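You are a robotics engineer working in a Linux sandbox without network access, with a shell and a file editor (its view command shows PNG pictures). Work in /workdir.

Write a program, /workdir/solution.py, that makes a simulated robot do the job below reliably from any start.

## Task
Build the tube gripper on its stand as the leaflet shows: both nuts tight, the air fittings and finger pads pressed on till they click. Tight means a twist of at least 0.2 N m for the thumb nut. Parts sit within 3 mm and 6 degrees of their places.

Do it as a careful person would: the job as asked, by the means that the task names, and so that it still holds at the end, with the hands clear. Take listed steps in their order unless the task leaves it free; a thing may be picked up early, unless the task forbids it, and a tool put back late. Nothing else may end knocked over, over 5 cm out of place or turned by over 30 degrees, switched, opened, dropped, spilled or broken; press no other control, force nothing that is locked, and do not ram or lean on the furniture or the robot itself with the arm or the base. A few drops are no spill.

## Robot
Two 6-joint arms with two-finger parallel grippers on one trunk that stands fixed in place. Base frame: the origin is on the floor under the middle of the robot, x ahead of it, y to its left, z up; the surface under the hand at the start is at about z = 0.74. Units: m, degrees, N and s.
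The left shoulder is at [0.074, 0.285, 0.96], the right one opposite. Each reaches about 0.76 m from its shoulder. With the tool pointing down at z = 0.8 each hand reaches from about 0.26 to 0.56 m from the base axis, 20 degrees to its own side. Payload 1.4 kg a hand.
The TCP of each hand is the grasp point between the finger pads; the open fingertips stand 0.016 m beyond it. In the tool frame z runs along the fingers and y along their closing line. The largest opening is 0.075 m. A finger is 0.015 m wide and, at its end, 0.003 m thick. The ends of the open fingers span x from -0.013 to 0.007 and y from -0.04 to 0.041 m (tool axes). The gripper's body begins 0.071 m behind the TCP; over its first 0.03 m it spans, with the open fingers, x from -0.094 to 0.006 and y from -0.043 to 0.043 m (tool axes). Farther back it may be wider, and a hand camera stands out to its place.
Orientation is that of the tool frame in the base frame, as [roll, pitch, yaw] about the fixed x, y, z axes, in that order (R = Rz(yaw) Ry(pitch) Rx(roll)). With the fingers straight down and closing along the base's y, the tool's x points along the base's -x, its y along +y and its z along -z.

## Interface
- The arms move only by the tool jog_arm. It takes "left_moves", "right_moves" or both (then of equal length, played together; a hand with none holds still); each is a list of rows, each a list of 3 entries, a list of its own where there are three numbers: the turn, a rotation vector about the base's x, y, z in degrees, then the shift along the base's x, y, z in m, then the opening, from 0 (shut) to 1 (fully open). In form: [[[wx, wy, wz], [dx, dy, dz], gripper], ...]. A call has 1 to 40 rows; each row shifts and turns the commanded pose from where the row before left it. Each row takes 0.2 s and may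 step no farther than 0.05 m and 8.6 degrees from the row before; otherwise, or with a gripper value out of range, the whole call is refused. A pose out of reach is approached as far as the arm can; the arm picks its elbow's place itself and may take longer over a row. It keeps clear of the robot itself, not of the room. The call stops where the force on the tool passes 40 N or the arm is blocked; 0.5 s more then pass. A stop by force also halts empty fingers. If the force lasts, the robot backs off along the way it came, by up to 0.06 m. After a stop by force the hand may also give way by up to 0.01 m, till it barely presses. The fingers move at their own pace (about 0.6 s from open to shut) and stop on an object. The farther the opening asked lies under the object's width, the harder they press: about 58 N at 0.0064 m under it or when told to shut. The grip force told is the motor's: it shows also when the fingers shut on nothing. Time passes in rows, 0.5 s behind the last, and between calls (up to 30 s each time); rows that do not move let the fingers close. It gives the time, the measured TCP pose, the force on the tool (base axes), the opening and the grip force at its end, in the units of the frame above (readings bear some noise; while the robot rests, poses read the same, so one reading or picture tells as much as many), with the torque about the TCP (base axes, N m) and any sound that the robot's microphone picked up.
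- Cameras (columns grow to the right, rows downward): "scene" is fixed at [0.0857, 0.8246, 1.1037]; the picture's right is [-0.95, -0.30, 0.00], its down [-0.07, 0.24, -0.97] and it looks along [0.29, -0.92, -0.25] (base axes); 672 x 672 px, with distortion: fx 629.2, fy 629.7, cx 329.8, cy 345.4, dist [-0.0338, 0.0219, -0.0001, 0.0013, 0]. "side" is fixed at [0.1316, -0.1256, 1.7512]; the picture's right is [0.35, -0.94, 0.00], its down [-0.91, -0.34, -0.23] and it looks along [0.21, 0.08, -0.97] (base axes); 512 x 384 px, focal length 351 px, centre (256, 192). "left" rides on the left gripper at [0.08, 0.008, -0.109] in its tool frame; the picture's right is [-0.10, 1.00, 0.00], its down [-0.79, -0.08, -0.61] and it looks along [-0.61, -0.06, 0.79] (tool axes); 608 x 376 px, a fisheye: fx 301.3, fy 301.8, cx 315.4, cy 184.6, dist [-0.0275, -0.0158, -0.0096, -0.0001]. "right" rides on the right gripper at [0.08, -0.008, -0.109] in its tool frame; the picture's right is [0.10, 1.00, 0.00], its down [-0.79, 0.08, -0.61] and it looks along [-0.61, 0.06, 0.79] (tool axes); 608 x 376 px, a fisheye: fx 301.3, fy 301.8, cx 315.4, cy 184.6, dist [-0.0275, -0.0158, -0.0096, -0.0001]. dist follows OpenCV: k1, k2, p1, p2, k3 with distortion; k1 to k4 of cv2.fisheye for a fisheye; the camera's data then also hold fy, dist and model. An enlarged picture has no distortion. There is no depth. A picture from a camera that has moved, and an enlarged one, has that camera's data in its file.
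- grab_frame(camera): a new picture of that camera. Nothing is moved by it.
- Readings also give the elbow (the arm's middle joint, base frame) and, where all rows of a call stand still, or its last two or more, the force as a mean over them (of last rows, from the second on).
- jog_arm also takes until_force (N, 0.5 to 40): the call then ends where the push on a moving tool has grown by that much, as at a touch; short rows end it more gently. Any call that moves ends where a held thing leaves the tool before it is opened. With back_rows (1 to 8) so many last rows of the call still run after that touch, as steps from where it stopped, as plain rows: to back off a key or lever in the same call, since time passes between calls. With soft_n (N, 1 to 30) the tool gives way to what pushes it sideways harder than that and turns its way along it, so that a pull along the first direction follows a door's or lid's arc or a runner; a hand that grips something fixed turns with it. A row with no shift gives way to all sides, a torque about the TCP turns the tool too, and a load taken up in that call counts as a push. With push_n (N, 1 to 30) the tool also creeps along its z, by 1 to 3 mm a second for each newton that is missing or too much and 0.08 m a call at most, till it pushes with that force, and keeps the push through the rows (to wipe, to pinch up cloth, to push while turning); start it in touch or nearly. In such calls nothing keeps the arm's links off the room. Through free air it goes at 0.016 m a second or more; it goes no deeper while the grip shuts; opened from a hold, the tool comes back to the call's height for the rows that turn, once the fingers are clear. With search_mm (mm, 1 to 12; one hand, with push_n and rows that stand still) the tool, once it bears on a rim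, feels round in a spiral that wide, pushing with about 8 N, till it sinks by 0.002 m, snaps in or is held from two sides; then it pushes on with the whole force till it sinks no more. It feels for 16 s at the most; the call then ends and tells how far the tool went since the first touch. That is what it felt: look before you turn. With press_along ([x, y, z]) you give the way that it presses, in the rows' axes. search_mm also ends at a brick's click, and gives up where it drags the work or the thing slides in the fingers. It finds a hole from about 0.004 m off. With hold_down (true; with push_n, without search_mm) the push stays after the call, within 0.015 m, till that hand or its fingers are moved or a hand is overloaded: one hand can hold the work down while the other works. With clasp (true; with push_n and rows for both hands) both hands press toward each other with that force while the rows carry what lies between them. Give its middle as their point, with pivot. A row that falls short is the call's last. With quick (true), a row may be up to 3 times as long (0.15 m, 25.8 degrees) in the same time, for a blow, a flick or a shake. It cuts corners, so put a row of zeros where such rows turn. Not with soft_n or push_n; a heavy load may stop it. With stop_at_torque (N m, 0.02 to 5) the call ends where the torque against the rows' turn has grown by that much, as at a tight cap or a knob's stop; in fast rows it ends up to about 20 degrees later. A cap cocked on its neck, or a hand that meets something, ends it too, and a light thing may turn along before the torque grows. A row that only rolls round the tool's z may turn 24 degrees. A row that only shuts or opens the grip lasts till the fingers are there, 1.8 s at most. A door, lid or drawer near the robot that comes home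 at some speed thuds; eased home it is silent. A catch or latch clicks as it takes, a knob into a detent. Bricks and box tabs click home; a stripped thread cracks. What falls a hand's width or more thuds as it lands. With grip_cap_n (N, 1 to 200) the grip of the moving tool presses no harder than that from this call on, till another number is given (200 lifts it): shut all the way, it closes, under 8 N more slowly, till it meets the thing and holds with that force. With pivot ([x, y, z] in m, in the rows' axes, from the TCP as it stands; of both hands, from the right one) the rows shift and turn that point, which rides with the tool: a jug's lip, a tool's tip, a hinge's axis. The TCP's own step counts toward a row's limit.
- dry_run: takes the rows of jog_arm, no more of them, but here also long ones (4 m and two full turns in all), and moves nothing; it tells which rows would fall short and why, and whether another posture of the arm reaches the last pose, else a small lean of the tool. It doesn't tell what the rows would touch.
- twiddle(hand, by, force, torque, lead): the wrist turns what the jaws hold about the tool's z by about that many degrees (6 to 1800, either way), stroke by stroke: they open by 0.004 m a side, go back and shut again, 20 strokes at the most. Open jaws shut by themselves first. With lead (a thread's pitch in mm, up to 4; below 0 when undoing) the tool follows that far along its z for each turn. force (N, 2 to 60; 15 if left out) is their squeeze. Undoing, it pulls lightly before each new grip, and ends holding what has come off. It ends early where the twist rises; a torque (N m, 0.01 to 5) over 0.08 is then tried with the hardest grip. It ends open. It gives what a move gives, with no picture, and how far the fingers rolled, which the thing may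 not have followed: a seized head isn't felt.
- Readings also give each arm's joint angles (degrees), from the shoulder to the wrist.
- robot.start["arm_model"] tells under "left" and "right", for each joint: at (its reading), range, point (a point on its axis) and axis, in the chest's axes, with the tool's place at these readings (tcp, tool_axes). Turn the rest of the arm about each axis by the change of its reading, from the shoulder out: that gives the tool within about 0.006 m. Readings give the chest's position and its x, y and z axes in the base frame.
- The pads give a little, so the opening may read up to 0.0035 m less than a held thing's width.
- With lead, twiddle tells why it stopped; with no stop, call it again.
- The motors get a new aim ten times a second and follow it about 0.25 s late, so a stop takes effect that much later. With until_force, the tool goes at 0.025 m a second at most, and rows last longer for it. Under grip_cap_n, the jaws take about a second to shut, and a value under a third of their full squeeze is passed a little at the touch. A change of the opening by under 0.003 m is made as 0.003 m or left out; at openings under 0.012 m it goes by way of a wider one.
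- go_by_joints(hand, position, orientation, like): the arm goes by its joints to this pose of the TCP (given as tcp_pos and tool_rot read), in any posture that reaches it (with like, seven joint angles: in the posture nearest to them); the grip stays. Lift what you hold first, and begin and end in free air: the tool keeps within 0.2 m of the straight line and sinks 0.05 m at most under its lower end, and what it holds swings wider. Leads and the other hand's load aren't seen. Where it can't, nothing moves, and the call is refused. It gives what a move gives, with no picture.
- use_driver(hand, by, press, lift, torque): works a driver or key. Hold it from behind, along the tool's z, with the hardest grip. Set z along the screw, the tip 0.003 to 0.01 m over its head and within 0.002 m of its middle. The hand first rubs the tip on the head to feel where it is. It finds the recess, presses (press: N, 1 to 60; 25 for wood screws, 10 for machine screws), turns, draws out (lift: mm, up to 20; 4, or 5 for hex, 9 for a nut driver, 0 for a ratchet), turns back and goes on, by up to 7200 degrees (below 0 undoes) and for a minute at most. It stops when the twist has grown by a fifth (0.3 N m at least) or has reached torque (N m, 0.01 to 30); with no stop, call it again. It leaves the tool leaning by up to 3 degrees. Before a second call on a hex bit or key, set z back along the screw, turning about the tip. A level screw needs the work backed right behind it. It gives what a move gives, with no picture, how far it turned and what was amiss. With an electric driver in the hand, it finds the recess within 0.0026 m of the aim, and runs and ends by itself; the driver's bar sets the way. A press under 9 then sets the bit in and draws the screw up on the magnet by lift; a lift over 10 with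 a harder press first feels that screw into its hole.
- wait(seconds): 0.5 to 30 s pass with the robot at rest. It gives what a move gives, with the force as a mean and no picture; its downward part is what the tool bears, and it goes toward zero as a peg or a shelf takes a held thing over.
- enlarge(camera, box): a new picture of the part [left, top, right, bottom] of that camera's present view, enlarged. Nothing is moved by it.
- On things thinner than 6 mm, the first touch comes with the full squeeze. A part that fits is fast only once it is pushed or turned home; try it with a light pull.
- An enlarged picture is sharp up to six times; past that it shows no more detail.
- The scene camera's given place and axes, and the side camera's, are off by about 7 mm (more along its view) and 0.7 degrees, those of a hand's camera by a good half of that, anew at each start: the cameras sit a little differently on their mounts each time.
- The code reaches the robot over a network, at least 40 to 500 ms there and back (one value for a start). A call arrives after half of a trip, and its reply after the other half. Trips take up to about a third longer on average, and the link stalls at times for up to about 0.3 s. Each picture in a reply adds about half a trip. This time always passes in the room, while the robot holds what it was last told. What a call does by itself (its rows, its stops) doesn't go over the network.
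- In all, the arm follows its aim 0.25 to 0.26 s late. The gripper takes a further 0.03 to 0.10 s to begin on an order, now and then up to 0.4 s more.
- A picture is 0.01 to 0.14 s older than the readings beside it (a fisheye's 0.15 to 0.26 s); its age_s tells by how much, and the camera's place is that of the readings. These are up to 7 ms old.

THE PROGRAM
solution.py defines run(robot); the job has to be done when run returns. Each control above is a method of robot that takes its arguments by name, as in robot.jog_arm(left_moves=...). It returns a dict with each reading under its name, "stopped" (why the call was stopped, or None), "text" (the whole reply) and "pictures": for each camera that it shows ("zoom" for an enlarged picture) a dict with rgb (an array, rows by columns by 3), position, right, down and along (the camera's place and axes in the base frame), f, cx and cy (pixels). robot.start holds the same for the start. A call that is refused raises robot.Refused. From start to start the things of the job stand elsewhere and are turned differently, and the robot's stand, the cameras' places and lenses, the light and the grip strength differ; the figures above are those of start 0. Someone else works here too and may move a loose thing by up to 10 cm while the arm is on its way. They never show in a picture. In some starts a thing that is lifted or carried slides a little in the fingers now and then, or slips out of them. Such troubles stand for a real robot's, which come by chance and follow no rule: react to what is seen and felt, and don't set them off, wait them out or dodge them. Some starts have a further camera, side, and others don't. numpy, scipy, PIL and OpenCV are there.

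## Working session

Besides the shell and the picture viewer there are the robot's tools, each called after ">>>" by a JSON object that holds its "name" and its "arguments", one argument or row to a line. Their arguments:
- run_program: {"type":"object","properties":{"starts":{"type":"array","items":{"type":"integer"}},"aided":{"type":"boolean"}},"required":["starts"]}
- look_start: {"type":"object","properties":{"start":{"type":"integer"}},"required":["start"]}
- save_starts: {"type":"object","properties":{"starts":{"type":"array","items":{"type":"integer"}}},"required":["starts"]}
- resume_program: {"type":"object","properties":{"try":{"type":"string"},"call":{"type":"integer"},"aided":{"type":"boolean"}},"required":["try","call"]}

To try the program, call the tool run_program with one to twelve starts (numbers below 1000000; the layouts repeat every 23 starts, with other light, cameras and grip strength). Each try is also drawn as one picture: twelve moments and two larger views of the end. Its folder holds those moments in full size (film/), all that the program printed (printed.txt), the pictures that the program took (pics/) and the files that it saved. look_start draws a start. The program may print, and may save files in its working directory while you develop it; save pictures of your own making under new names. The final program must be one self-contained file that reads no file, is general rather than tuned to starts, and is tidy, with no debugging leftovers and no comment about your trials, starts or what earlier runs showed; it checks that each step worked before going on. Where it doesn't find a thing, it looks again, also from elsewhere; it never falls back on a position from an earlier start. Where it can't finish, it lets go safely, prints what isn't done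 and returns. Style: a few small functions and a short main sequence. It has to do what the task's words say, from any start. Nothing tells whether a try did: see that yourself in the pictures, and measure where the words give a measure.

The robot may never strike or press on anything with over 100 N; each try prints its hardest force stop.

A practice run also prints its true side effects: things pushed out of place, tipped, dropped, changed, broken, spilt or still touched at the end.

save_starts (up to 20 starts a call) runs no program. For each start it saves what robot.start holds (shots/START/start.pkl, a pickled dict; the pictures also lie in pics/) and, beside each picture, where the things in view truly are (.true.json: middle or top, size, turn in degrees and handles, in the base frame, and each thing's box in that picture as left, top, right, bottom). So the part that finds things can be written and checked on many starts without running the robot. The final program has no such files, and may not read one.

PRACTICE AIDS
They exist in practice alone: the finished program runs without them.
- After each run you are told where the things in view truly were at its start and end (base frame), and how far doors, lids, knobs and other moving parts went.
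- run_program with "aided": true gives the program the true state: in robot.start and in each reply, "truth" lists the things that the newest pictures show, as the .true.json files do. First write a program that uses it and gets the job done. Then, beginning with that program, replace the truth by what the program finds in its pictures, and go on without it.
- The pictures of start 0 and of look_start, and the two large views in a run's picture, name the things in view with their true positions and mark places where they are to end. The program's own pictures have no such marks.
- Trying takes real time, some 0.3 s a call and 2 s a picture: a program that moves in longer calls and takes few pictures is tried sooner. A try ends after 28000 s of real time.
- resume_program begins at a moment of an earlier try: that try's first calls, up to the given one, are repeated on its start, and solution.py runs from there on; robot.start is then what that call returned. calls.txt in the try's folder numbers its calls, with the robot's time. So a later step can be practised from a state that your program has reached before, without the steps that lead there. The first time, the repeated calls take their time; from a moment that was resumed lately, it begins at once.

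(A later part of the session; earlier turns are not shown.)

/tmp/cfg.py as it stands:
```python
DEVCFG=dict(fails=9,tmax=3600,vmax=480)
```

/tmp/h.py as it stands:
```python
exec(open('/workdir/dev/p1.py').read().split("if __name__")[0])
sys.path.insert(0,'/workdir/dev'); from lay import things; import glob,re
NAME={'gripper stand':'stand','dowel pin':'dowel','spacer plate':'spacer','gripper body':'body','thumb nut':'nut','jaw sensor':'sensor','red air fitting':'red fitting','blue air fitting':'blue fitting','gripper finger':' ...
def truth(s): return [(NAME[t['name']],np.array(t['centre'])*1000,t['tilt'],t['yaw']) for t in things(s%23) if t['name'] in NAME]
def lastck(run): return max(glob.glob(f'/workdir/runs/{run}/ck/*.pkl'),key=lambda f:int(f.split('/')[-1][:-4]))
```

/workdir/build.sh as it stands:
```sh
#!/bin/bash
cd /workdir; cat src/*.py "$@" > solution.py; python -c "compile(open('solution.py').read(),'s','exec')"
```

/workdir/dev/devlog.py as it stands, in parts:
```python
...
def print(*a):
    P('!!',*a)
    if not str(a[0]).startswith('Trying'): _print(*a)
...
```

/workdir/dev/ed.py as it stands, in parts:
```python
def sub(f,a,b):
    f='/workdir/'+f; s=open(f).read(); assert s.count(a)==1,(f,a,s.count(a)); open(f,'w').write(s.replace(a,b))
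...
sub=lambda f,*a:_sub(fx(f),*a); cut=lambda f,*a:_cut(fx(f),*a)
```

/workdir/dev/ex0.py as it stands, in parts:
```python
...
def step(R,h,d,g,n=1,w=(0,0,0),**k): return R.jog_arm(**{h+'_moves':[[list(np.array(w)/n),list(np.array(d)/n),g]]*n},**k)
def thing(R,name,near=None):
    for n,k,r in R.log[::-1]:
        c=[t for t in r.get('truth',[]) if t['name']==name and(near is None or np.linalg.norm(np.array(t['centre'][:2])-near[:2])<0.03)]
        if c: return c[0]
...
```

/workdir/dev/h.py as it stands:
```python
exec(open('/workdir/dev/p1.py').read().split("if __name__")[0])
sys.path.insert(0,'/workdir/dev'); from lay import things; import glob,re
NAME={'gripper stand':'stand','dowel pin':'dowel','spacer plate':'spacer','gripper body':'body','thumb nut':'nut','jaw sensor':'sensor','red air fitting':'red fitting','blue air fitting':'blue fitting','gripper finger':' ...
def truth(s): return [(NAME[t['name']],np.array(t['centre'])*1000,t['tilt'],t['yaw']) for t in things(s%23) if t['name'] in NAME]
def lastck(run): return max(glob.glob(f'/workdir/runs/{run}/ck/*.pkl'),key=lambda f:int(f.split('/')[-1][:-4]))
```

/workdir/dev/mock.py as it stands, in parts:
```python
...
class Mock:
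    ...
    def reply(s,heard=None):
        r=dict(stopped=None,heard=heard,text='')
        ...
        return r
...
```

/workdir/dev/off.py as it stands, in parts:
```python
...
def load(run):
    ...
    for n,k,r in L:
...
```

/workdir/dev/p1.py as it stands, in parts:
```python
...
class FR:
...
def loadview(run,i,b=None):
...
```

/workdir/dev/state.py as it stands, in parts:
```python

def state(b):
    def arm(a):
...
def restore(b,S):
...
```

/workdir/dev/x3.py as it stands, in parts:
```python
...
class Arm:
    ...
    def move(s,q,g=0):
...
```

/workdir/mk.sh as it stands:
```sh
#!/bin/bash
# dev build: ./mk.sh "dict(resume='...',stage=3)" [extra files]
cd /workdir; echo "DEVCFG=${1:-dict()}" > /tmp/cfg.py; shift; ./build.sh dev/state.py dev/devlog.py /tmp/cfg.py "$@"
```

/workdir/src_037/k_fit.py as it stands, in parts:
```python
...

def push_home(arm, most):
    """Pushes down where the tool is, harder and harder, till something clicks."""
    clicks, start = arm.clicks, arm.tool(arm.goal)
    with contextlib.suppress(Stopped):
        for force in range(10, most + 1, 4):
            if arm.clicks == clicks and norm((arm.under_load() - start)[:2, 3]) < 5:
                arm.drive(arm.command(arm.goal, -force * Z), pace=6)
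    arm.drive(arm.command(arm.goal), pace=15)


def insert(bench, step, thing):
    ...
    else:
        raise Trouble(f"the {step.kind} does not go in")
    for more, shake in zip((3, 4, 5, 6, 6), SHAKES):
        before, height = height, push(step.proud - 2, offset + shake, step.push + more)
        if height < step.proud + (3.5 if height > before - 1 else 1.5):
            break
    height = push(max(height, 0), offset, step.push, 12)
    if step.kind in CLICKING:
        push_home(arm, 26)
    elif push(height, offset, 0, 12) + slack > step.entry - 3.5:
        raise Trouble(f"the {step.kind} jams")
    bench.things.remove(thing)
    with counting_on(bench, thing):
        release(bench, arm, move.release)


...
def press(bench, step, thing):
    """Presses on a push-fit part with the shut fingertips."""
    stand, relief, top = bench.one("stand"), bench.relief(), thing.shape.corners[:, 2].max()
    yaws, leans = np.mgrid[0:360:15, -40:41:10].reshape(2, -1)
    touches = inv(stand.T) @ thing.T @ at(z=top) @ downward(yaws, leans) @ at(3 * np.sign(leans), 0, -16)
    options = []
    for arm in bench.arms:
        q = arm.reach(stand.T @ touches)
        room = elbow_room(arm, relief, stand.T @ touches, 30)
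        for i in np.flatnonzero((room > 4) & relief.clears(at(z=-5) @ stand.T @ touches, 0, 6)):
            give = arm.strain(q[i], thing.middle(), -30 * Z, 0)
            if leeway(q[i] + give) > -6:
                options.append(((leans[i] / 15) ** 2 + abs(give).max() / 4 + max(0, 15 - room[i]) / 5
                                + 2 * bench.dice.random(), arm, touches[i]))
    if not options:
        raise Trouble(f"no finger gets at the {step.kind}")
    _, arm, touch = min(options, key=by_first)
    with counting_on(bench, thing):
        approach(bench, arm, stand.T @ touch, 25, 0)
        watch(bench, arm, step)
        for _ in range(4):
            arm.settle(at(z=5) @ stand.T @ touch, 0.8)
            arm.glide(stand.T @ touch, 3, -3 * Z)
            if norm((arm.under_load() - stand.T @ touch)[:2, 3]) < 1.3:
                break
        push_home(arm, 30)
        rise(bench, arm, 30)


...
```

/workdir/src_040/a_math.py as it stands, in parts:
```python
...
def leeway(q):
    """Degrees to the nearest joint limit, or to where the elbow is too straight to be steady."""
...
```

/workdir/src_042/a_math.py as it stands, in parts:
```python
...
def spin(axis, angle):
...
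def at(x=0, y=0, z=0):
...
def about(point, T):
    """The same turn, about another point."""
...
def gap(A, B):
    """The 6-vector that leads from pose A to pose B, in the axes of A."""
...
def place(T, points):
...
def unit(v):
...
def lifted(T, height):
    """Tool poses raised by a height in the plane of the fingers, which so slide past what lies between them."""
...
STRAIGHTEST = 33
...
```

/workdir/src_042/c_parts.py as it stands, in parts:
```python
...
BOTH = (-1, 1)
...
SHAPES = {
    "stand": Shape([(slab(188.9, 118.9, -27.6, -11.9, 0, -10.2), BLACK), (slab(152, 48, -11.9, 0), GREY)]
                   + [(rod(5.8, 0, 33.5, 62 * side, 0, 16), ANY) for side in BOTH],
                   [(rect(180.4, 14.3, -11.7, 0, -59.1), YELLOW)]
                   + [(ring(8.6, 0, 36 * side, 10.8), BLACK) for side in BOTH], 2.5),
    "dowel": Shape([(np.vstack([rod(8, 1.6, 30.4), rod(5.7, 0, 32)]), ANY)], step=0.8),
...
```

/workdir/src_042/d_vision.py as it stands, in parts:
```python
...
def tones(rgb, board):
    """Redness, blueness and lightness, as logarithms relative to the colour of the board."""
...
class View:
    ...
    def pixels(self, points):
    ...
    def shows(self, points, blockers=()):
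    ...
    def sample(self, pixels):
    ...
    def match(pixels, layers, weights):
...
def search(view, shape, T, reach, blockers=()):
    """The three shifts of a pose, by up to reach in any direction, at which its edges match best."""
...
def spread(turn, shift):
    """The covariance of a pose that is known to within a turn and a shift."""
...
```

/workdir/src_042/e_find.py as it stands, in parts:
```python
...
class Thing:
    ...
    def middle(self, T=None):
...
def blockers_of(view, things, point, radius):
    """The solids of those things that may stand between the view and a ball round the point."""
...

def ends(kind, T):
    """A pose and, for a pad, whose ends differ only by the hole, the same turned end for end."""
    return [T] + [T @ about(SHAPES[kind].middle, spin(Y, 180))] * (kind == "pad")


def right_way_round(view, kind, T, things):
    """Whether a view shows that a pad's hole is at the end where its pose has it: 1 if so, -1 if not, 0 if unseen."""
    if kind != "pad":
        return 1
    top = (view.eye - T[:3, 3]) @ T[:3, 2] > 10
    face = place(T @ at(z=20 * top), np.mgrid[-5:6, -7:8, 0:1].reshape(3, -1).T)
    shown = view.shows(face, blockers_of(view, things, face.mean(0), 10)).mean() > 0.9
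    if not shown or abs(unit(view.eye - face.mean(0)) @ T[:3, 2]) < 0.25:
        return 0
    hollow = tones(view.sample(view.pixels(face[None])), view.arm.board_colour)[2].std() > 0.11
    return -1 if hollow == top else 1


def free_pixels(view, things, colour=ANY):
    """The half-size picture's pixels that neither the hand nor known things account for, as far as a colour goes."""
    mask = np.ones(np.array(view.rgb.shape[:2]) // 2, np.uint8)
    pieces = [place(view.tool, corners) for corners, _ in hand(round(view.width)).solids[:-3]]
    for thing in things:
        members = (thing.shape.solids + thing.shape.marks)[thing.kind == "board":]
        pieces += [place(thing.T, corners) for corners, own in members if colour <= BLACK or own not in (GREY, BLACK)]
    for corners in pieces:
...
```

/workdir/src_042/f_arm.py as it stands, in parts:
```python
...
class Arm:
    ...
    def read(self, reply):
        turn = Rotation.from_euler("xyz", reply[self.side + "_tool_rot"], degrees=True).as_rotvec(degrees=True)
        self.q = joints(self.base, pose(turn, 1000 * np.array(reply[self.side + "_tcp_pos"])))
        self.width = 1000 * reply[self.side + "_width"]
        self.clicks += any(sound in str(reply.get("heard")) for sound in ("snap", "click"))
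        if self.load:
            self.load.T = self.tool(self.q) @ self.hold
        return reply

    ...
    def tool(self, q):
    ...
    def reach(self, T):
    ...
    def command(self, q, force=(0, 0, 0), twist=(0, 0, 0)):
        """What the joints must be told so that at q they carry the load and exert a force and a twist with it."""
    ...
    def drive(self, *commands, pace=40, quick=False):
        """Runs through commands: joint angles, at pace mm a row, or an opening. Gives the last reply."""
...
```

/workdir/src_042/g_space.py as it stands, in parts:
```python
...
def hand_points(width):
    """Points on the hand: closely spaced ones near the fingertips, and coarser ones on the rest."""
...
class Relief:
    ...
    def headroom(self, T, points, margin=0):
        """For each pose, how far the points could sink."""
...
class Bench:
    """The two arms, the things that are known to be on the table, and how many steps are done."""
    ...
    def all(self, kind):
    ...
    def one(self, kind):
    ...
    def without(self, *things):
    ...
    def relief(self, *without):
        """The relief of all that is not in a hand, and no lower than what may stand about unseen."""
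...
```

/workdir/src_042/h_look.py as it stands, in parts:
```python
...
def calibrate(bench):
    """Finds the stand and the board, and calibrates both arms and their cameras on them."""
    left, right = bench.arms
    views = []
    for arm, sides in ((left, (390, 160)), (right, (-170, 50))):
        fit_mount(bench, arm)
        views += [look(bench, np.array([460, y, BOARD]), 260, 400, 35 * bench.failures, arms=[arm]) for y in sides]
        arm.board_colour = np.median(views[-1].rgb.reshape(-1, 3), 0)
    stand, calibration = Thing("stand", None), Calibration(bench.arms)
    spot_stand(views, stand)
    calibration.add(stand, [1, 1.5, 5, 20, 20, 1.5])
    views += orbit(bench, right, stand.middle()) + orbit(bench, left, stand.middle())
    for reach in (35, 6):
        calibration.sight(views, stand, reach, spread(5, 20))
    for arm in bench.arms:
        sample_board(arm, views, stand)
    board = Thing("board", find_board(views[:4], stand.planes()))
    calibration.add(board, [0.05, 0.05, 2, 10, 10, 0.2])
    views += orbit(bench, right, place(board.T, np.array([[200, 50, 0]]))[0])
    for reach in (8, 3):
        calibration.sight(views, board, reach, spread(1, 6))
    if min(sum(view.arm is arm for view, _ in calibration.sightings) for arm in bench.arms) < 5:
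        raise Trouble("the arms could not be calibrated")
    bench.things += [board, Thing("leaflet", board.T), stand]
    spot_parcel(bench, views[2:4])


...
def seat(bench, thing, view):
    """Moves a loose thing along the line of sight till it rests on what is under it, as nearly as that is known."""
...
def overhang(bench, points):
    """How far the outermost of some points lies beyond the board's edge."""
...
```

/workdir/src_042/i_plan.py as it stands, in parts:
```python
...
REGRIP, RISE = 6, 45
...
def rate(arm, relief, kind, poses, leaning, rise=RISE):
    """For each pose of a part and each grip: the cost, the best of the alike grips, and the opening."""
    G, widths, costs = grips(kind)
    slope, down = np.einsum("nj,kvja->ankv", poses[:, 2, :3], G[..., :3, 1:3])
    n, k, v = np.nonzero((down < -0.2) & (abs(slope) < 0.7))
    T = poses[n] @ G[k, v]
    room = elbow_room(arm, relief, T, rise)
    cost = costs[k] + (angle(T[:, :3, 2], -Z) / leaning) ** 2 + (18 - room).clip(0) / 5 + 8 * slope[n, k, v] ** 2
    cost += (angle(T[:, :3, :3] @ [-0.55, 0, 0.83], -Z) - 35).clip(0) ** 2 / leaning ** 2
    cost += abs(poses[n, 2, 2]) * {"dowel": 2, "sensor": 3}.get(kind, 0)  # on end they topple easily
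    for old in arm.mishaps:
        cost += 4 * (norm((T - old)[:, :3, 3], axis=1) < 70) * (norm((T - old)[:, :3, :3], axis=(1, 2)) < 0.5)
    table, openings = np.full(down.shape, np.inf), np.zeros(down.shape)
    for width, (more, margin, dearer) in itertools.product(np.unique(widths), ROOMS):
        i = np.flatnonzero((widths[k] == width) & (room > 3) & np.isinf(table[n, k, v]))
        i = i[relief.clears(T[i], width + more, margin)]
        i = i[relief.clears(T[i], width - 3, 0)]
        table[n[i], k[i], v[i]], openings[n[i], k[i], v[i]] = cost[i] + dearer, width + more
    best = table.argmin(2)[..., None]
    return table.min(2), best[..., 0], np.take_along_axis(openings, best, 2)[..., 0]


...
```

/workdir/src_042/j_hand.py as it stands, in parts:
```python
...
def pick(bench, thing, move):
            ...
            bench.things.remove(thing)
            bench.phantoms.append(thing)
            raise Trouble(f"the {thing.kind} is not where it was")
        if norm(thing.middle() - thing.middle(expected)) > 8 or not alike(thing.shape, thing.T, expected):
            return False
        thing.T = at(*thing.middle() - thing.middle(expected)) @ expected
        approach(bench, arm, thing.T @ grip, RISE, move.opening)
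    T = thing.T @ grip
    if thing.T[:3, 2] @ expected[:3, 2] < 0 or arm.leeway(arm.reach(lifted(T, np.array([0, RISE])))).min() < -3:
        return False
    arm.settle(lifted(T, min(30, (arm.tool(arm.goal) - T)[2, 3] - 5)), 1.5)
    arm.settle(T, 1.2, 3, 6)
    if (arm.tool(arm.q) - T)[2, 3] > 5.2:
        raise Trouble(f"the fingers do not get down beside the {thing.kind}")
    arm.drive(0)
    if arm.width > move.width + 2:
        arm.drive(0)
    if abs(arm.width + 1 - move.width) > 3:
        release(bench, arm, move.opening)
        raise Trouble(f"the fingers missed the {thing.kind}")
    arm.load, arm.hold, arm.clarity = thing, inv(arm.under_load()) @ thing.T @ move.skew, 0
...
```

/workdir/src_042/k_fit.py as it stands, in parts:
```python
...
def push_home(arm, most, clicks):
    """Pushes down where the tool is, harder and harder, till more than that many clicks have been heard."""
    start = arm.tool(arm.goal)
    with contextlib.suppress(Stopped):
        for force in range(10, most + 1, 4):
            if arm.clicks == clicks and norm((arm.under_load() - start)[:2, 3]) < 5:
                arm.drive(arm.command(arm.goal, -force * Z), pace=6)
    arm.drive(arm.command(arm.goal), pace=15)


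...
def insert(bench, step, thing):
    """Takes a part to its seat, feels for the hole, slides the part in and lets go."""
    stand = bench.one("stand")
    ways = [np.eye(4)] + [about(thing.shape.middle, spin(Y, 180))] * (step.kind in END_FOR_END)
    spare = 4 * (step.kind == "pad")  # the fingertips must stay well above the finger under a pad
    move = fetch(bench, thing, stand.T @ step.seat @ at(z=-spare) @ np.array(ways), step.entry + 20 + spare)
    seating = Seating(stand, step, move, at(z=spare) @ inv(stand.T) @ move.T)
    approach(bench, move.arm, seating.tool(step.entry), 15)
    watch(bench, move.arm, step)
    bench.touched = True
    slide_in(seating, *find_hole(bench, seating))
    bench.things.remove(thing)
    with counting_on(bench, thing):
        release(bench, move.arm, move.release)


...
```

```bash
cd /workdir; cat > /tmp/a.py <<'E'
exec(open('/workdir/dev/h.py').read())
run='042_start59'
f=open(f'/workdir/runs/{run}/log.pkl','rb'); L=[]
try:
    while 1: L.append(pickle.load(f))
except EOFError: pass
for i,calls in ((135,(723,726)),(138,(742,745,746))):
    v,b=loadview(run,i); th=b.all('red fitting')[0]; a=v.arm
    observe_fit=match(v,th,b.without(th),8,spread(3,4)); th.T=observe_fit.T; seat(b,th,v)
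    print('thing',th.middle(),'axis',th.T[:3,2])
    for c in calls:
        a.read(L[c][2]); T=a.tool(a.q); w=25
        tips=place(T,np.array([[x,s*(w/2+y),16] for s in BOTH for x in(-6.7,6) for y in (0,2.85)]))
        print(c,'tool',T[:3,3],'z',T[:3,2],'y',T[:3,1]); print('   tips z',tips[:,2],'overhang',overhang(b,tips[:,None]),'headroom',b.relief(th).headroom(T[None],np.vstack(hand_points(26))))
        print('   grip pts in tool',place(inv(T)@th.T,np.array([[0,0,12],[0,0,18],[0,0,29],[0,0,37.]])).round(1).tolist())
E
python /tmp/a.py; grep -B8 "missed the blue" runs/04[012]_*/log.txt | grep -E "plan|obs|missed" | cut -c1-220
```

```text
thing [645.37   6.28 750.49] axis [ 0.37  0.93 -0.03]
723 tool [646.6   20.49 767.99] z [ 0.23 -0.66 -0.71] y [ 0.79 -0.3   0.54]
   tips z [752.91 751.39 747.17 745.65 766.3  767.83 760.56 762.09] overhang [11.2   8.92 18.13 15.85 31.16 33.44 38.09 40.37] headroom [5.38]
   grip pts in tool [[-8.5, -6.1, 25.0], [-3.3, -6.1, 22.0], [6.2, -6.1, 16.5], [13.1, -6.1, 12.5]]
726 tool [646.79  19.79 766.87] z [ 0.23 -0.67 -0.71] y [ 0.79 -0.3   0.54]
   tips z [751.88 750.34 746.07 744.53 765.37 766.91 759.57 761.11] overhang [11.39  9.12 18.38 16.11 31.29 33.55 38.28 40.54] headroom [4.26]
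   grip pts in tool [[-8.4, -5.9, 23.8], [-3.3, -5.9, 20.7], [6.2, -5.9, 15.1], [13.1, -5.9, 11.0]]
thing [645.98   7.69 750.13] axis [ 0.38  0.93 -0.02]
742 tool [645.95  23.07 767.44] z [ 0.58 -0.25 -0.78] y [-0.72  0.28 -0.63]
   tips z [762.73 764.52 762.98 764.77 747.01 745.22 747.26 745.47] overhang [40.89 42.98 36.43 38.51 22.59 20.5  18.12 16.03] headroom [4.9]
   grip pts in tool [[20.7, 6.5, 17.4], [14.7, 6.5, 17.4], [3.7, 6.5, 17.3], [-4.3, 6.5, 17.3]]
745 tool [646.23  21.77 766.83] z [ 0.58 -0.25 -0.78] y [-0.72  0.28 -0.63]
   tips z [762.14 763.94 762.42 764.21 746.39 744.59 746.66 744.87] overhang [41.22 43.3  36.77 38.86 22.92 20.83 18.47 16.38] headroom [4.28]
   grip pts in tool [[19.6, 6.7, 16.4], [13.6, 6.7, 16.4], [2.6, 6.7, 16.4], [-5.4, 6.7, 16.3]]
746 tool [647.62  21.25 767.84] z [ 0.58 -0.26 -0.77] y [-0.72  0.28 -0.64]
   tips z [763.25 765.06 763.59 765.4  747.37 745.56 747.71 745.9 ] overhang [42.64 44.72 38.19 40.27 24.41 22.33 19.96 17.88] headroom [5.24]
   grip pts in tool [[19.5, 8.7, 16.3], [13.5, 8.7, 16.3], [2.5, 8.6, 16.2], [-5.5, 8.6, 16.1]]
runs/042_start79/log.txt-[783 1498s c310] plan blue fitting [452.  -2. 760.] right skew [ 0.  0. -0.] w 13.7 open 31.2 29.7 tilt 25.0 0.0 q [ 50.  57.  73.  34.  21. -39.] [ 41.  50.  82.  47.   1. -52.] ('stage', array(
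runs/042_start79/log.txt-[787 1513s c310]    obs blue fitting v 155 sup 0.71 col 0.79 turn [0.2 0.1 0.4] shift [-0.2 -1.4  0.4]
runs/042_start79/log.txt:[794 1521s c310] !! Trying again: the fingers missed the blue fitting
runs/042_start79/log.txt-[800 1529s c317] plan blue fitting [457.  -3. 759.] left skew [12. -1.  0.] w 15.0 open 28.5 31.0 tilt 9.0 0.0 q [-44.  65.  53.  58.  -6.  50.] [-34.  51.  81.  51.  -1.  -5.] ('stage', array([3
runs/042_start79/log.txt-[804 1546s c317]    obs blue fitting v 158 sup 0.70 col 0.77 turn [ 0.2  1.3 -0.5] shift [0.1 1.4 1.5]
runs/042_start79/log.txt:[811 1554s c318] !! Trying again: the fingers missed the blue fitting
```

```bash
cd /workdir; grep -c "w 37.7" runs/04[012]_*/log.txt | grep -v ":0"; python - <<'E'
import pickle
f=open('/workdir/runs/042_start58/log.pkl','rb'); L=[]
try:
    while 1: L.append(pickle.load(f))
except EOFError: pass
print([repr(l[2].get('heard')) for l in L if l[2].get('heard')])
E
grep -B14 "heard: pop" runs/036_start3/log.txt | cut -c1-170 | head -40; grep -n "clicks" src/*.py dev/state.py dev/devlog.py | cut -c1-170
```

```text
["'snap'", "'snap'", "'snap'", "'pop'", "'snap'"]
[1023 1781s c277] - insert
[1023 1781s c278] plan pad [ 397. -154.  762.] right skew [ 0.  0. -0.] w 20 open 36.0 36.0 tilt 26.0 60.0 q [  5.  37. 120.  20. -25.  95.] [47. 46. 73.  2. -8. -5.] fin
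[1023 1781s c278] - pick
[1027 1792s c278]    obs pad v 183 sup 0.81 col 0.99 turn [-0.3 -0.9  2.9] shift [ 0.3  3.2 -1.8]
[1036 1799s c279]    hold pad v 184 sup 0.41 col 0.89 turn [ 0.3  5.2 -0.5] shift [-0.5 -0.1  0.3]
[1039 1806s c279]    fit stand v 185 sup 0.65 col 0.97 turn [-0.3  0.4  0.2] shift [-1.4  1.2  1.1]
[1043 1810s c279]    hold pad v 186 sup 0.91 col 0.28 turn [ 0. -0. -0.] shift [0. 0. 0.]
[1045 1811s c280]    fit stand v 187 sup 0.63 col 0.95 turn [-0.1 -0.   0. ] shift [-0.2 -0.2  0.1]
[1049 1816s c280]    > heard: snap
[1049 1816s c280]     push [-0. -0. -7.] left [2.1 1.9 3.4] F [2.9, 1.2, 7.7] w 19.4
[1050 1818s c280]    > stopped in row 3 (right hand): the arm was blocked; the commanded pose is now the measured one
[1050 1818s c280]     push [ -0.  -0. -10.] left [1.4 0.4 0.9] F [-0.4, -1.1, 1.3] w 19.4
[1050 1818s c280] - recover
[1050 1818s c280] !! Trying again: the right arm stopped: stopped in row 3 (right hand): the arm was blocked; the commanded pose is now the measured one
[1052 1819s c280]    > heard: pop
--
[1166 1978s c297]     push [-0. -0. -7.] left [ 2.2  2.2 14.3] F [-4.8, -3.8, 6.2] w 19.4
[1171 1984s c297]     push [-0. -0. -7.] left [ 4.2  1.6 13.8] F [-5.3, -4.8, 6.8] w 19.4
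[1175 1990s c297]     push [-0. -0. -7.] left [ 0.7  1.2 14.9] F [2.2, 3.4, 9.1] w 19.4
[1180 1996s c297]     push [-0. -0. -7.] left [ 1.4  1.4 14.5] F [-0.6, -1.1, 9.1] w 19.4
[1183 1998s c298]    hold pad v 208 sup 0.76 col 0.91 turn [ 0.  -0.1  0. ] shift [ 0.6 -0.  -0.6]
[1185 2000s c298]    fit stand v 209 sup 0.66 col 0.96 turn [ 0.1 -0.1 -0.1] shift [ 0.6 -0.1 -0.3]
[1188 2004s c298]     push [-0. -0. -7.] left [ 0.2  2.4 15.3] F [2.7, 2.9, 8.5] w 19.4
[1193 2010s c298]     push [-0. -0. -7.] left [-2.1 -1.9  5.5] F [1.8, 1.9, 7.2] w 19.4
[1194 2012s c298]    > stopped in row 3 (right hand): the arm was blocked (hand on something outside); the commanded pose is now the measured one
[1194 2012s c298]     push [ -0.  -0. -10.] left [-2.6 -2.2  3.1] F [0.2, 0.7, 0.4] w 19.4
[1194 2012s c298] - recover
[1194 2012s c298] !! Trying again: the right arm stopped: stopped in row 3 (right hand): the arm was blocked (hand on something outside); the commanded pose is now the me
[1196 2014s c298] - put_down
[1198 2016s c298]    anchor before [-0.2 -1.8 -1.2  0.4 -0.7  0.1] after [ 0.  -0.2  0.1 -0.   0.   0. ]
[1199 2021s c298]    > heard: pop
src/f_arm.py:11:        self.opening, self.adrift, self.clicks, self.mishaps, self.straightest = 75, False, 0, [], STRAIGHTEST
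src/f_arm.py:22:        self.clicks += any(sound in str(reply.get("heard")) for sound in ("snap", "click"))
src/k_fit.py:15:def push_home(arm, most, clicks):
src/k_fit.py:16:    """Pushes down where the tool is, harder and harder, till more than that many clicks have been heard."""
src/k_fit.py:20:            if arm.clicks == clicks and norm((arm.under_load() - start)[:2, 3]) < 5:
src/k_fit.py:30:        self.arm, self.thing, self.clicks = move.arm, move.arm.load, move.arm.clicks
src/k_fit.py:88:    if height < -5 and arm.clicks == seating.clicks and step.proud:
src/k_fit.py:92:        push_home(arm, 26, seating.clicks)
src/k_fit.py:157:    clicks = arm.clicks
src/k_fit.py:166:        push_home(arm, 30, clicks)
src/k_fit.py:229:    clicks = sum(arm.clicks for arm in bench.arms)
src/k_fit.py:239:            clicked = step.kind in CLICKING and sum(arm.clicks for arm in bench.arms) > clicks
```

```bash
cd /workdir; cat dev/state.py; cat dev/ed.py; python - <<'E'
exec(open('/workdir/dev/ed.py').read())
# clicks
sub('f_arm','self.opening, self.adrift, self.clicks, self.mishaps, self.straightest = 75, False, 0, [], STRAIGHTEST',
 'self.opening, self.adrift, self.latched, self.mishaps, self.straightest = 75, False, False, [], STRAIGHTEST')
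sub('f_arm','''        self.width = 1000 * reply[self.side + "_width"]
        self.clicks += any(sound in str(reply.get("heard")) for sound in ("snap", "click"))
''','''        self.width, heard = 1000 * reply[self.side + "_width"], str(reply.get("heard"))
        self.latched = (self.latched or "snap" in heard or "click" in heard) and "pop" not in heard
''')
sub('k_fit','''def push_home(arm, most, clicks):
    """Pushes down where the tool is, harder and harder, till more than that many clicks have been heard."""''',
'''def push_home(arm, most):
    """Pushes down where the tool is, harder and harder, till a click is heard, and eases off without pulling."""''')
sub('k_fit','if arm.clicks == clicks and norm','if not arm.latched and norm')
sub('k_fit','    arm.drive(arm.command(arm.goal), pace=15)','    arm.drive(arm.command(arm.goal, -2.5 * Z), pace=15)')
sub('k_fit','''        self.arm, self.thing, self.clicks = move.arm, move.arm.load, move.arm.clicks
''','''        self.arm, self.thing = move.arm, move.arm.load
''')
sub('k_fit','arm.clicks == seating.clicks and step.proud','not arm.latched and step.proud')
sub('k_fit','push_home(arm, 26, seating.clicks)','push_home(arm, 26)')
sub('k_fit','''    clicks = arm.clicks
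    with counting_on''','''    with counting_on''')
sub('k_fit','push_home(arm, 30, clicks)','push_home(arm, 30)')
sub('k_fit','''    clicks = sum(arm.clicks for arm in bench.arms)
    for arm in bench.arms:
        arm.mishaps, arm.straightest = [], STRAIGHTEST
''','''    for arm in bench.arms:
        arm.latched, arm.mishaps, arm.straightest = False, [], STRAIGHTEST
''')
sub('k_fit','sum(arm.clicks for arm in bench.arms) > clicks','any(arm.latched for arm in bench.arms)')
sub('k_fit','''    bench.touched = True
    slide_in''','''    bench.touched = True
    for arm in bench.arms:
        arm.latched = False
    slide_in''')
# spacer sides
sub('e_find','''def ends(kind, T):
    """A pose and, for a pad, whose ends differ only by the hole, the same turned end for end."""
    return [T] + [T @ about(SHAPES[kind].middle, spin(Y, 180))] * (kind == "pad")


def right_way_round(view, kind, T, things):
    """Whether a view shows that a pad's hole is at the end where its pose has it: 1 if so, -1 if not, 0 if unseen."""
    if kind != "pad":
        return 1
    top = (view.eye - T[:3, 3]) @ T[:3, 2] > 10
    face = place(T @ at(z=20 * top), np.mgrid[-5:6, -7:8, 0:1].reshape(3, -1).T)
    shown = view.shows(face, blockers_of(view, things, face.mean(0), 10)).mean() > 0.9
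    if not shown or abs(unit(view.eye - face.mean(0)) @ T[:3, 2]) < 0.25:
        return 0
    hollow = tones(view.sample(view.pixels(face[None])), view.arm.board_colour)[2].std() > 0.11
    return -1 if hollow == top else 1
''','''def ends(kind, T):
    """A pose and, for a part whose two ways round differ only by holes, the same turned round."""
    axes = {"pad": [Y], "spacer": [Z]}.get(kind, [])
    return [T] + [T @ about(SHAPES[kind].middle, spin(axis, 180)) for axis in axes]


def unevenness(view, T, things):
    """How much the lightness varies over a patch of a pose's xy plane; not a number if the view does not show it."""
    patch = place(T, np.mgrid[-5:6, -7:8, 0:1].reshape(3, -1).T)
    shown = view.shows(patch, blockers_of(view, things, T[:3, 3], 10)).mean() > 0.9
    if not shown or abs(unit(view.eye - T[:3, 3]) @ T[:3, 2]) < 0.25:
        return np.nan
    return tones(view.sample(view.pixels(patch[None])), view.arm.board_colour)[2].std()


def right_way_round(view, kind, T, things):
    """Whether a view shows a part's holes where its pose has them: 1 if so, -1 if not, 0 if it does not tell."""
    top, lead = (view.eye - T[:3, 3]) @ T[:3, 2] > 10, 1
    if kind == "pad":
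        lead = (unevenness(view, T @ at(z=20 * top), things) - 0.11) * (-1 if top else 1)
    elif kind == "spacer":
        lead = np.nansum([unevenness(view, T @ at(x, 11, 12 * top), things)
                          - unevenness(view, T @ at(x, -11, 12 * top), things) for x in (-36, 36)])
    return np.sign(np.nan_to_num(lead))
''')
sub('j_hand','''    if thing.T[:3, 2] @ expected[:3, 2] < 0 or arm.leeway(arm.reach(lifted(T, np.array([0, RISE])))).min() < -3:
''','''    if norm(gap(expected, thing.T)[:3]) > 90 or arm.leeway(arm.reach(lifted(T, np.array([0, RISE])))).min() < -3:
''')
sub('j_hand','''    if (arm.tool(arm.q) - T)[2, 3] > 5.2:''','''    if (arm.tool(arm.q) - T)[2, 3] > 5.2 - 6 * T[2, 1] ** 2:''')
sub('i_plan','''(18 - room).clip(0) / 5 + 8 * slope[n, k, v] ** 2
''','''(18 - room).clip(0) / 5
    cost += (20 if arm.mishaps else 12) * slope[n, k, v] ** 2
''')
E
grep -n "def gap" -A8 src/a_math.py; grep -n "right_way_round\|ends(" src/*.py dev/devlog.py | cut -c1-160
```

```text
def state(b):
    def arm(a):
        d={k:v for k,v in a.__dict__.items() if k not in('robot','load','source')}
        d['load']=(a.load.kind,a.load.T,b.things.index(a.load) if a.load in b.things else -1) if a.load else None
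        d['source']=tuple(a.source)[1:] if a.source else None; return d
    return dict(arms=[arm(a) for a in b.arms],things=[dict(kind=t.kind,T=t.T) for t in b.things],done=b.done,failures=b.failures,unknown=b.unknown,
                phantoms=[(t.kind,t.T) for t in b.phantoms])
def restore(b,S):
    b.things=[Thing(d['kind'],d['T']) for d in S['things'] if d['kind']!='neighbours']
    b.done,b.failures,b.unknown=S.get('done',0),S.get('failures',0),S.get('unknown',TABLE); b.phantoms=[Thing(*p) for p in S.get('phantoms',[])]
    if b.done: b.one('stand').shape=built(b.done)
    for a,d in zip(b.arms,S['arms']):
        a.__dict__.update(d); l=d['load']; a.source=Move(a,*d['source']) if d.get('source') else None
        a.load=None if l is None else b.things[l] if isinstance(l,int) else b.things[l[2]] if l[2]>=0 else Thing(*l[:2])
    return b
def sub(f,a,b):
    f='/workdir/'+f; s=open(f).read(); assert s.count(a)==1,(f,a,s.count(a)); open(f,'w').write(s.replace(a,b))
def cut(f,a,b,new=''):
    f='/workdir/'+f; s=open(f).read(); i=s.index(a); j=s.index(b,i) if b else len(s); open(f,'w').write(s[:i]+new+s[j:])
_sub,_cut=sub,cut
fx=lambda f:f.replace('/workdir/','') if '/' in f else f'src/{f}.py'
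sub=lambda f,*a:_sub(fx(f),*a); cut=lambda f,*a:_cut(fx(f),*a)
63:def gap(A, B):
64-    """The 6-vector that leads from pose A to pose B, in the axes of A."""
65-    D = inv(A) @ B
66-    return np.concatenate([Rotation.from_matrix(D[..., :3, :3]).as_rotvec(degrees=True), D[..., :3, 3]], -1)
67-
68-
69-def place(T, points):
70-    return points @ np.swapaxes(T[..., :3, :3], -1, -2) + T[..., None, :3, 3]
71-
src/e_find.py:62:def ends(kind, T):
src/e_find.py:77:def right_way_round(view, kind, T, things):
src/h_look.py:276:            poses += [T for fit in identify(view, kind, pixel, floor, blockers)[:4] for T in ends(kind, fit.T)]
src/h_look.py:285:        sense = sum(right_way_round(view, kind, fit.T, others) for view, fit in zip(views, table[n]))
src/h_look.py:286:        thing.T = ends(kind, best.T)[sense < 0]
src/j_hand.py:35:        thing.T = ends(thing.kind, fit.T)[right_way_round(view, thing.kind, fit.T, bench.without(thing)) < 0]
```

```bash
cd /workdir; python - <<'E'
exec(open('/workdir/dev/ed.py').read())
sub('e_find','    return np.sign(np.nan_to_num(lead))','    return int(lead > 0) - int(lead < 0)')
E
cat > /tmp/a.py <<'E'
exec(open('/workdir/dev/h.py').read())
for run in sorted(glob.glob('/workdir/runs/04[012]_*')):
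    log=open(run+'/log.txt').read(); r=run.split('/')[-1]; out=[]
    for i in re.findall(r'obs spacer v (\d+)',log)[:3]+re.findall(r'inspect spacer True v (\d+)',log)[:1]:
        v,b=loadview(r,int(i)); th=b.all('spacer')
        if th: T=match(v,th[-1],b.without(th[-1]),8,spread(3,4)).T; o=b.without(th[-1])
        else:
            m=re.search(r'CHECK surveyed (\d+)',log); b2=restore(Bench(FR()),pickle.load(open(f'{run}/ck/{m[1]}.pkl','rb'))); o=b.things
            T=match(v,b2.one('spacer'),o,8,spread(3,4)).T
        top=(v.eye-T[:3,3])@T[:3,2]>10
        out.append((right_way_round(v,'spacer',T,o),[round(float(unevenness(v,T@at(x,y,12*top),o)),2) for x in(-36,36) for y in (11,-11)]))
    print(r,out)
E
python /tmp/a.py
```

```text
040_start28 [(1, [0.43, 0.04, 0.48, 0.01]), (1, [0.43, 0.03, 0.44, 0.02]), (1, [0.48, 0.01, 0.46, 0.01])]
040_start29 [(1, [0.77, 0.01, 0.53, 0.04]), (1, [0.67, 0.03, 0.58, 0.01])]
040_start39 [(1, [0.36, 0.04, 0.37, 0.02]), (1, [0.58, 0.01, 0.57, 0.03])]
040_start40 [(1, [0.49, 0.07, 0.62, 0.02]), (1, [0.6, 0.02, 0.73, 0.01])]
040_start41 [(1, [0.56, 0.02, 0.67, 0.02]), (1, [0.5, 0.02, 0.59, 0.02])]
040_start42 [(1, [0.48, 0.1, 0.56, 0.04]), (1, [0.57, 0.02, 0.6, 0.02])]
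040_start47 [(1, [0.39, 0.03, 0.51, 0.03]), (1, [0.5, 0.02, 0.67, 0.02])]
040_start54 [(1, [0.48, 0.04, 0.57, 0.02]), (1, [0.56, 0.04, 0.31, 0.04]), (1, [0.52, 0.03, 0.59, 0.02])]
040_start55 [(1, [0.38, 0.02, 0.41, 0.04]), (1, [0.63, 0.02, 0.4, 0.03]), (1, [0.42, 0.02, 0.45, 0.02])]
040_start56 [(1, [0.61, 0.02, 0.33, 0.03]), (1, [0.67, 0.02, 0.51, 0.02])]
040_start57 [(1, [0.33, 0.02, 0.34, 0.02]), (1, [0.54, 0.02, 0.54, 0.01])]
040_start61 [(1, [0.51, 0.03, 0.56, 0.02]), (1, [0.52, 0.04, 0.37, 0.02]), (1, [0.54, 0.04, 0.38, 0.03]), (1, [0.47, 0.02, 0.52, 0.02])]
041_start20 [(1, [0.41, 0.02, 0.41, 0.02]), (1, [0.6, 0.02, 0.61, 0.03])]
041_start21 [(1, [0.17, 0.02, 0.21, 0.02]), (1, [0.59, 0.01, 0.56, 0.07])]
041_start22 [(1, [0.47, 0.03, 0.59, 0.03]), (1, [0.51, 0.02, 0.57, 0.02])]
041_start49 [(1, [0.48, 0.03, 0.2, 0.03]), (1, [0.27, 0.05, 0.46, 0.02]), (1, [0.47, 0.02, 0.34, 0.02])]
041_start50 [(1, [0.34, 0.02, 0.34, 0.04]), (1, [0.51, 0.03, 0.53, 0.02])]
041_start52 [(1, [0.79, 0.04, 0.41, 0.04]), (1, [0.74, 0.02, 0.55, 0.02])]
041_start64 [(1, [0.46, 0.04, 0.63, 0.03]), (1, [0.61, 0.01, 0.67, 0.02])]
041_start70 [(1, [0.38, 0.01, 0.46, 0.02]), (1, [0.6, 0.02, 0.77, 0.02])]
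041_start78 [(1, [0.38, 0.03, 0.43, 0.03]), (1, [0.54, 0.04, 0.42, 0.04]), (1, [0.52, 0.02, 0.57, 0.07])]
041_start80 [(1, [0.18, 0.02, 0.22, 0.03]), (1, [0.41, 0.02, 0.48, 0.02])]
041_start83 [(1, [0.47, 0.05, 0.47, 0.05]), (1, [0.55, 0.01, 0.61, 0.02])]
041_start84 [(1, [0.52, 0.02, 0.53, 0.02]), (1, [0.54, 0.02, 0.55, 0.01])]
042_start45 [(1, [0.47, 0.02, 0.6, 0.02]), (1, [0.58, 0.02, 0.63, 0.01])]
042_start46 [(1, [0.56, 0.02, 0.58, 0.02]), (1, [0.66, 0.03, 0.67, 0.02])]
042_start51 [(1, [0.42, 0.05, 0.53, 0.02]), (1, [0.43, 0.04, 0.48, 0.02]), (1, [0.41, 0.05, 0.6, 0.01]), (1, [0.49, 0.02, 0.51, 0.01])]
042_start53 [(1, [0.18, 0.03, 0.5, 0.02]), (1, [0.68, 0.05, 0.48, 0.01]), (1, [0.44, 0.01, 0.52, 0.01])]
042_start58 [(1, [0.61, 0.01, 0.45, 0.02]), (1, [0.66, 0.01, 0.58, 0.01])]
042_start59 [(1, [0.44, 0.02, 0.42, 0.02]), (1, [0.51, 0.01, 0.46, 0.02]), (1, [0.63, 0.02, 0.65, 0.01])]
042_start62 [(1, [0.38, 0.06, 0.47, 0.05]), (1, [0.63, 0.03, 0.77, 0.02])]
042_start63 [(1, [0.47, 0.04, 0.63, 0.02]), (1, [0.54, 0.02, 0.65, 0.01])]
042_start65 [(-1, [0.04, 0.56, 0.07, 0.48]), (-1, [0.03, 0.32, 0.02, 0.18]), (-1, [0.03, 0.33, 0.02, 0.18]), (-1, [0.03, 0.61, 0.02, 0.57])]
042_start71 [(1, [0.23, 0.04, 0.49, 0.02]), (1, [0.64, 0.01, 0.66, 0.01])]
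042_start77 [(1, [0.45, 0.03, 0.53, 0.01]), (1, [0.59, 0.02, 0.63, 0.03])]
042_start79 [(1, [0.43, 0.02, 0.23, 0.03]), (1, [0.5, 0.02, 0.38, 0.02])]
```

```bash
cd /workdir; ./mk.sh "dict(resume='/workdir/runs/042_start59/ck/716.pkl',stage=3,until=9,fails=9,tmax=3600,vmax=480)"
```

```text
(no output)
```

>>> {"name": "resume_program", "arguments": {
  "try": "042_start59",
  "call": 716
}}

```text
start 59: the program ran to its end; ended at 1623 s after 98 calls; force stops 0; side effects: none; picture: runs/043_start59/film.png
truly, at the start (base frame, m): gripper stand middle [0.497, 0.022, 0.782], turned -90.0 degrees; spacer plate middle [0.347, 0.003, 0.756], turned -102.0 degrees; gripper body middle [0.657, 0.218, 0.807], turned 123.0 degrees; dowel pin middle [0.617, -0.184, 0.766], turned 159.0 degrees; jaw sensor middle [0.506, -0.114, 0.772], turned -90.0 degrees; gripper finger middle [0.433, -0.167, 0.767], turned -75.0 degrees; dowel pin middle [0.371, -0.244, 0.766], turned 167.0 degrees; jaw sensor middle [0.505, -0.159, 0.772], turned -90.0 degrees; gripper finger middle [0.462, -0.261, 0.767], turned -119.0 degrees; thumb nut middle [0.647, -0.081, 0.753], turned -91.0 degrees; red air fitting middle [0.651, 0.017, 0.747], turned -18.0 degrees; finger pad middle [0.507, 0.143, 0.758], turned -40.0 degrees; thumb nut middle [0.511, -0.203, 0.758], turned -130.0 degrees; blue air fitting middle [0.644, -0.277, 0.747], turned 26.0 degrees; finger pad middle [0.405, 0.004, 0.758], turned 174.0 degrees; beige kit board middle [0.472, 0.022, 0.752], turned -90.0 degrees
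truly, at the end (base frame, m): gripper stand middle [0.432, 0.073, 0.782], turned -143.0 degrees; spacer plate middle [0.438, 0.066, 0.787], turned -143.0 degrees; gripper body middle [0.434, 0.071, 0.853], turned -143.0 degrees; dowel pin middle [0.474, 0.078, 0.785], turned 150.0 degrees; jaw sensor middle [0.443, 0.032, 0.845], turned -143.0 degrees; gripper finger middle [0.433, -0.167, 0.767], turned -75.0 degrees; dowel pin middle [0.416, 0.035, 0.785], turned -145.0 degrees; jaw sensor middle [0.469, 0.051, 0.845], turned 36.0 degrees; gripper finger middle [0.462, -0.261, 0.767], turned -119.0 degrees; thumb nut middle [0.488, 0.102, 0.808], turned 55.0 degrees; red air fitting middle [0.427, 0.108, 0.848], turned -129.0 degrees; finger pad middle [0.357, 0.148, 0.758], turned -31.0 degrees; thumb nut middle [0.388, 0.028, 0.808], turned 84.0 degrees; blue air fitting middle [0.644, -0.277, 0.747], turned 26.0 degrees; finger pad middle [0.429, -0.12, 0.758], turned -67.0 degrees; brown mailer left front ear middle [0.368, -0.555, 0.741], turned to -0.0 degrees (shut 90.0, open 0.0)
truly, parts that move: brown mailer left front ear turns from 90 (shut) to 0 (open) degrees: -0 at the start, -0 to -0 on the way, -0 at the end; brown mailer left inner wall turns from 90 (shut) to 0 (open) degrees: 0 at the start, 0 to 0 on the way, 0 at the end
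dev end at 9
```

```bash
cd /workdir; cut -c1-220 runs/043_start59/log.txt | grep -E "plan|obs|hold|!!|heard|sighted|DONE|push_home"; ./mk.sh "dict(resume='/workdir/runs/042_start65/ck/363.pkl',stage=3,until=4,fails=9,tmax=3600,vmax=480)"
```

```text
[716 1443s c10] plan red fitting [642.   9. 754.] left skew [-0. -0. -0.] w 13.7 open 24.7 29.7 tilt 45.0 60.0 q [-20.  72.  52.  22.  31.  92.] [ -3.  48.  96.  47.  60. -74.] final
[719 1456s c11]    obs red fitting v 1 sup 0.70 col 0.74 turn [1.2 0.7 1.8] shift [ 3.4 -3.  -3.3]
[726 1463s c11] !! Trying again: the fingers do not get down beside the red fitting
[735 1482s c19] plan red fitting [648.   7. 748.] left skew [ 0.  0. -0.] w 13.7 open 20.2 29.7 tilt 37.0 0.0 q [-21.  72.  53.  18.  -0. -87.] [ -8.  24. 130.  26.   1. -95.] ('stage', array([343., 183., 757.]), np.floa
[739 1501s c20]    obs red fitting v 4 sup 0.80 col 0.78 turn [ 0.2  1.3 -1.9] shift [-1.6  0.7  2. ]
[745 1507s c20] !! Trying again: the fingers do not get down beside the red fitting
[754 1527s c27] plan red fitting [661.  -1. 750.] right skew [-0.  2.  5.] w 13.7 open 31.7 29.7 tilt 50.0 45.0 q [ 29.  73.  52.   1. -11. -51.] [ 36.  28. 132. -14. -35. -50.] ('stage', array([324., -56., 757.]), np.fl
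[757 1537s c28]    obs red fitting v 7 sup 0.64 col 0.77 turn [-0.2 -0.3  0. ] shift [-1.   2.2 -0.1]
[769 1549s c28]    hold red fitting v 8 sup 0.30 col 0.20 turn [-0.1 -1.2 -0.1] shift [2.9 0.3 2.2]
[772 1555s c29]    hold red fitting v 10 sup 0.60 col 0.46 turn [-0.1 -0.3  0. ] shift [-0.5  0.1 -0.3]
[777 1560s c31] plan red fitting [321. -40. 759.] left skew [-0.  0.  0.] w 13.7 open 24.7 29.7 tilt 30.0 60.0 q [-46.  36. 111.  10.  21.  42.] [ -3.  47.  96.  46.  60. -75.] final
[781 1575s c32]    obs red fitting v 11 sup 0.69 col 0.77 turn [ 0.8  0.3 -0.5] shift [1.1 1.  1.5]
[789 1583s c32]    hold red fitting v 12 sup 0.73 col 0.55 turn [ 0.7  1.  -0. ] shift [-0.7 -0.   0.6]
[795 1594s c34]    hold red fitting v 14 sup 0.71 col 0.61 turn [-0. -0. -0.] shift [-0.2  0.   0.2]
[806 1607s c35]    > heard: snap
[807 1609s c35]     push_home moved [-0.2 -0.  -4.4]
[812 1617s c36] sighted red fitting [-0.1 -0.  -0.  -0.  -0.5  0.7]
[812 1617s c36] DONE red fitting failures 2 175s
[812 1617s c36] !! dev end at 9
```

>>> {"name": "resume_program", "arguments": {
  "try": "042_start65",
  "call": 363
}}

```text
start 65: the program ran to its end; ended at 872 s after 69 calls; force stops 0; side effects: none; picture: runs/044_start65/film.png
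truly, at the start (base frame, m): gripper stand middle [0.525, 0.105, 0.782], turned -89.0 degrees; spacer plate middle [0.358, 0.233, 0.756], turned -81.0 degrees; gripper body middle [0.424, 0.414, 0.809], turned -29.0 degrees; dowel pin middle [0.668, -0.086, 0.756], turned 68.0 degrees; jaw sensor middle [0.537, -0.029, 0.772], turned -89.0 degrees; gripper finger middle [0.421, 0.228, 0.767], turned 156.0 degrees; dowel pin middle [0.322, 0.015, 0.756], turned -112.0 degrees; jaw sensor middle [0.538, -0.074, 0.772], turned -89.0 degrees; gripper finger middle [0.618, 0.146, 0.767], turned -159.0 degrees; thumb nut middle [0.652, 0.047, 0.758], turned -75.0 degrees; red air fitting middle [0.377, -0.136, 0.757], turned 128.0 degrees; finger pad middle [0.424, 0.185, 0.758], turned -34.0 degrees; thumb nut middle [0.39, 0.042, 0.758], turned -87.0 degrees; blue air fitting middle [0.358, -0.016, 0.757], turned 79.0 degrees; finger pad middle [0.412, 0.005, 0.758], turned 12.0 degrees; beige kit board middle [0.5, 0.105, 0.752], turned -89.0 degrees
truly, at the end (base frame, m): gripper stand middle [0.469, 0.123, 0.782], turned -127.0 degrees; spacer plate middle [0.477, 0.117, 0.787], turned -127.0 degrees; gripper body middle [0.472, 0.12, 0.853], turned -127.0 degrees; dowel pin middle [0.508, 0.139, 0.785], turned 58.0 degrees; jaw sensor middle [0.537, -0.029, 0.772], turned -89.0 degrees; gripper finger middle [0.421, 0.228, 0.767], turned 156.0 degrees; dowel pin middle [0.465, 0.082, 0.785], turned -58.0 degrees; jaw sensor middle [0.538, -0.074, 0.772], turned -89.0 degrees; gripper finger middle [0.618, 0.146, 0.767], turned -159.0 degrees; thumb nut middle [0.417, -0.169, 0.758], turned -166.0 degrees; red air fitting middle [0.377, -0.135, 0.757],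 turned 128.0 degrees; finger pad middle [0.366, -0.072, 0.758], turned -153.0 degrees; thumb nut middle [0.527, 0.263, 0.758], turned 64.0 degrees; blue air fitting middle [0.358, -0.016, 0.757], turned 79.0 degrees; finger pad middle [0.412, 0.005, 0.758], turned 13.0 degrees; brown mailer left front ear middle [0.368, -0.455, 0.741], turned to -0.0 degrees (shut 90.0, open 0.0)
truly, parts that move: brown mailer left front ear turns from 90 (shut) to 0 (open) degrees: -0 at the start, -0 to -0 on the way, -0 at the end
dev end at 4
```

```bash
cd /workdir; grep -E "plan spacer|obs spacer|sighted|DONE|!!" runs/044_start65/log.txt | cut -c1-170; cp -r src src_045; ./build.sh; python -m pyflakes solution.py 2>&1 | head; awk 'length>120' solution.py | wc -l; grep -n -i -E "dev|pickle|open\(|debug|start [0-9]" solution.py | head; python -c "import solution"; wc -l solution.py
```

```text
[363 768s c3] plan spacer [346. 230. 756.] left skew [0. 0. 0.] w 44 open 60.0 60.0 tilt 0.0 0.0 q [-21.  28. 123.  26.  -0.  59.] [-19.  50.  74.  53.  -1. -73.] final
[366 775s c4]    obs spacer v 1 sup 0.79 col 0.98 turn [   0.5    0.4 -179.5] shift [-1.3  2.6  0.6]
[366 775s c4] plan spacer [345. 233. 757.] left skew [-0.  0. -0.] w 44 open 60.0 60.0 tilt 0.0 0.0 q [-21.  28. 123.  27.  -1.  59.] [-30.  46.  82.  50.  -0.  96.] fina
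[369 779s c5]    obs spacer v 2 sup 0.81 col 0.98 turn [-0.6  0.   0. ] shift [-0.   0.3  0.2]
[397 818s c7] sighted spacer [ 0.1 -0.1 -0.   0.3 -0.5  0.2]
[397 818s c7] DONE spacer failures 0 50s
[430 866s c12] sighted body [ 0.5 -0.2 -0.2  0.  -0.2 -0.1]
[430 866s c12] DONE body failures 0 48s
[430 866s c12] !! dev end at 4
python3.13: No module named pyflakes
0
2039 solution.py
```

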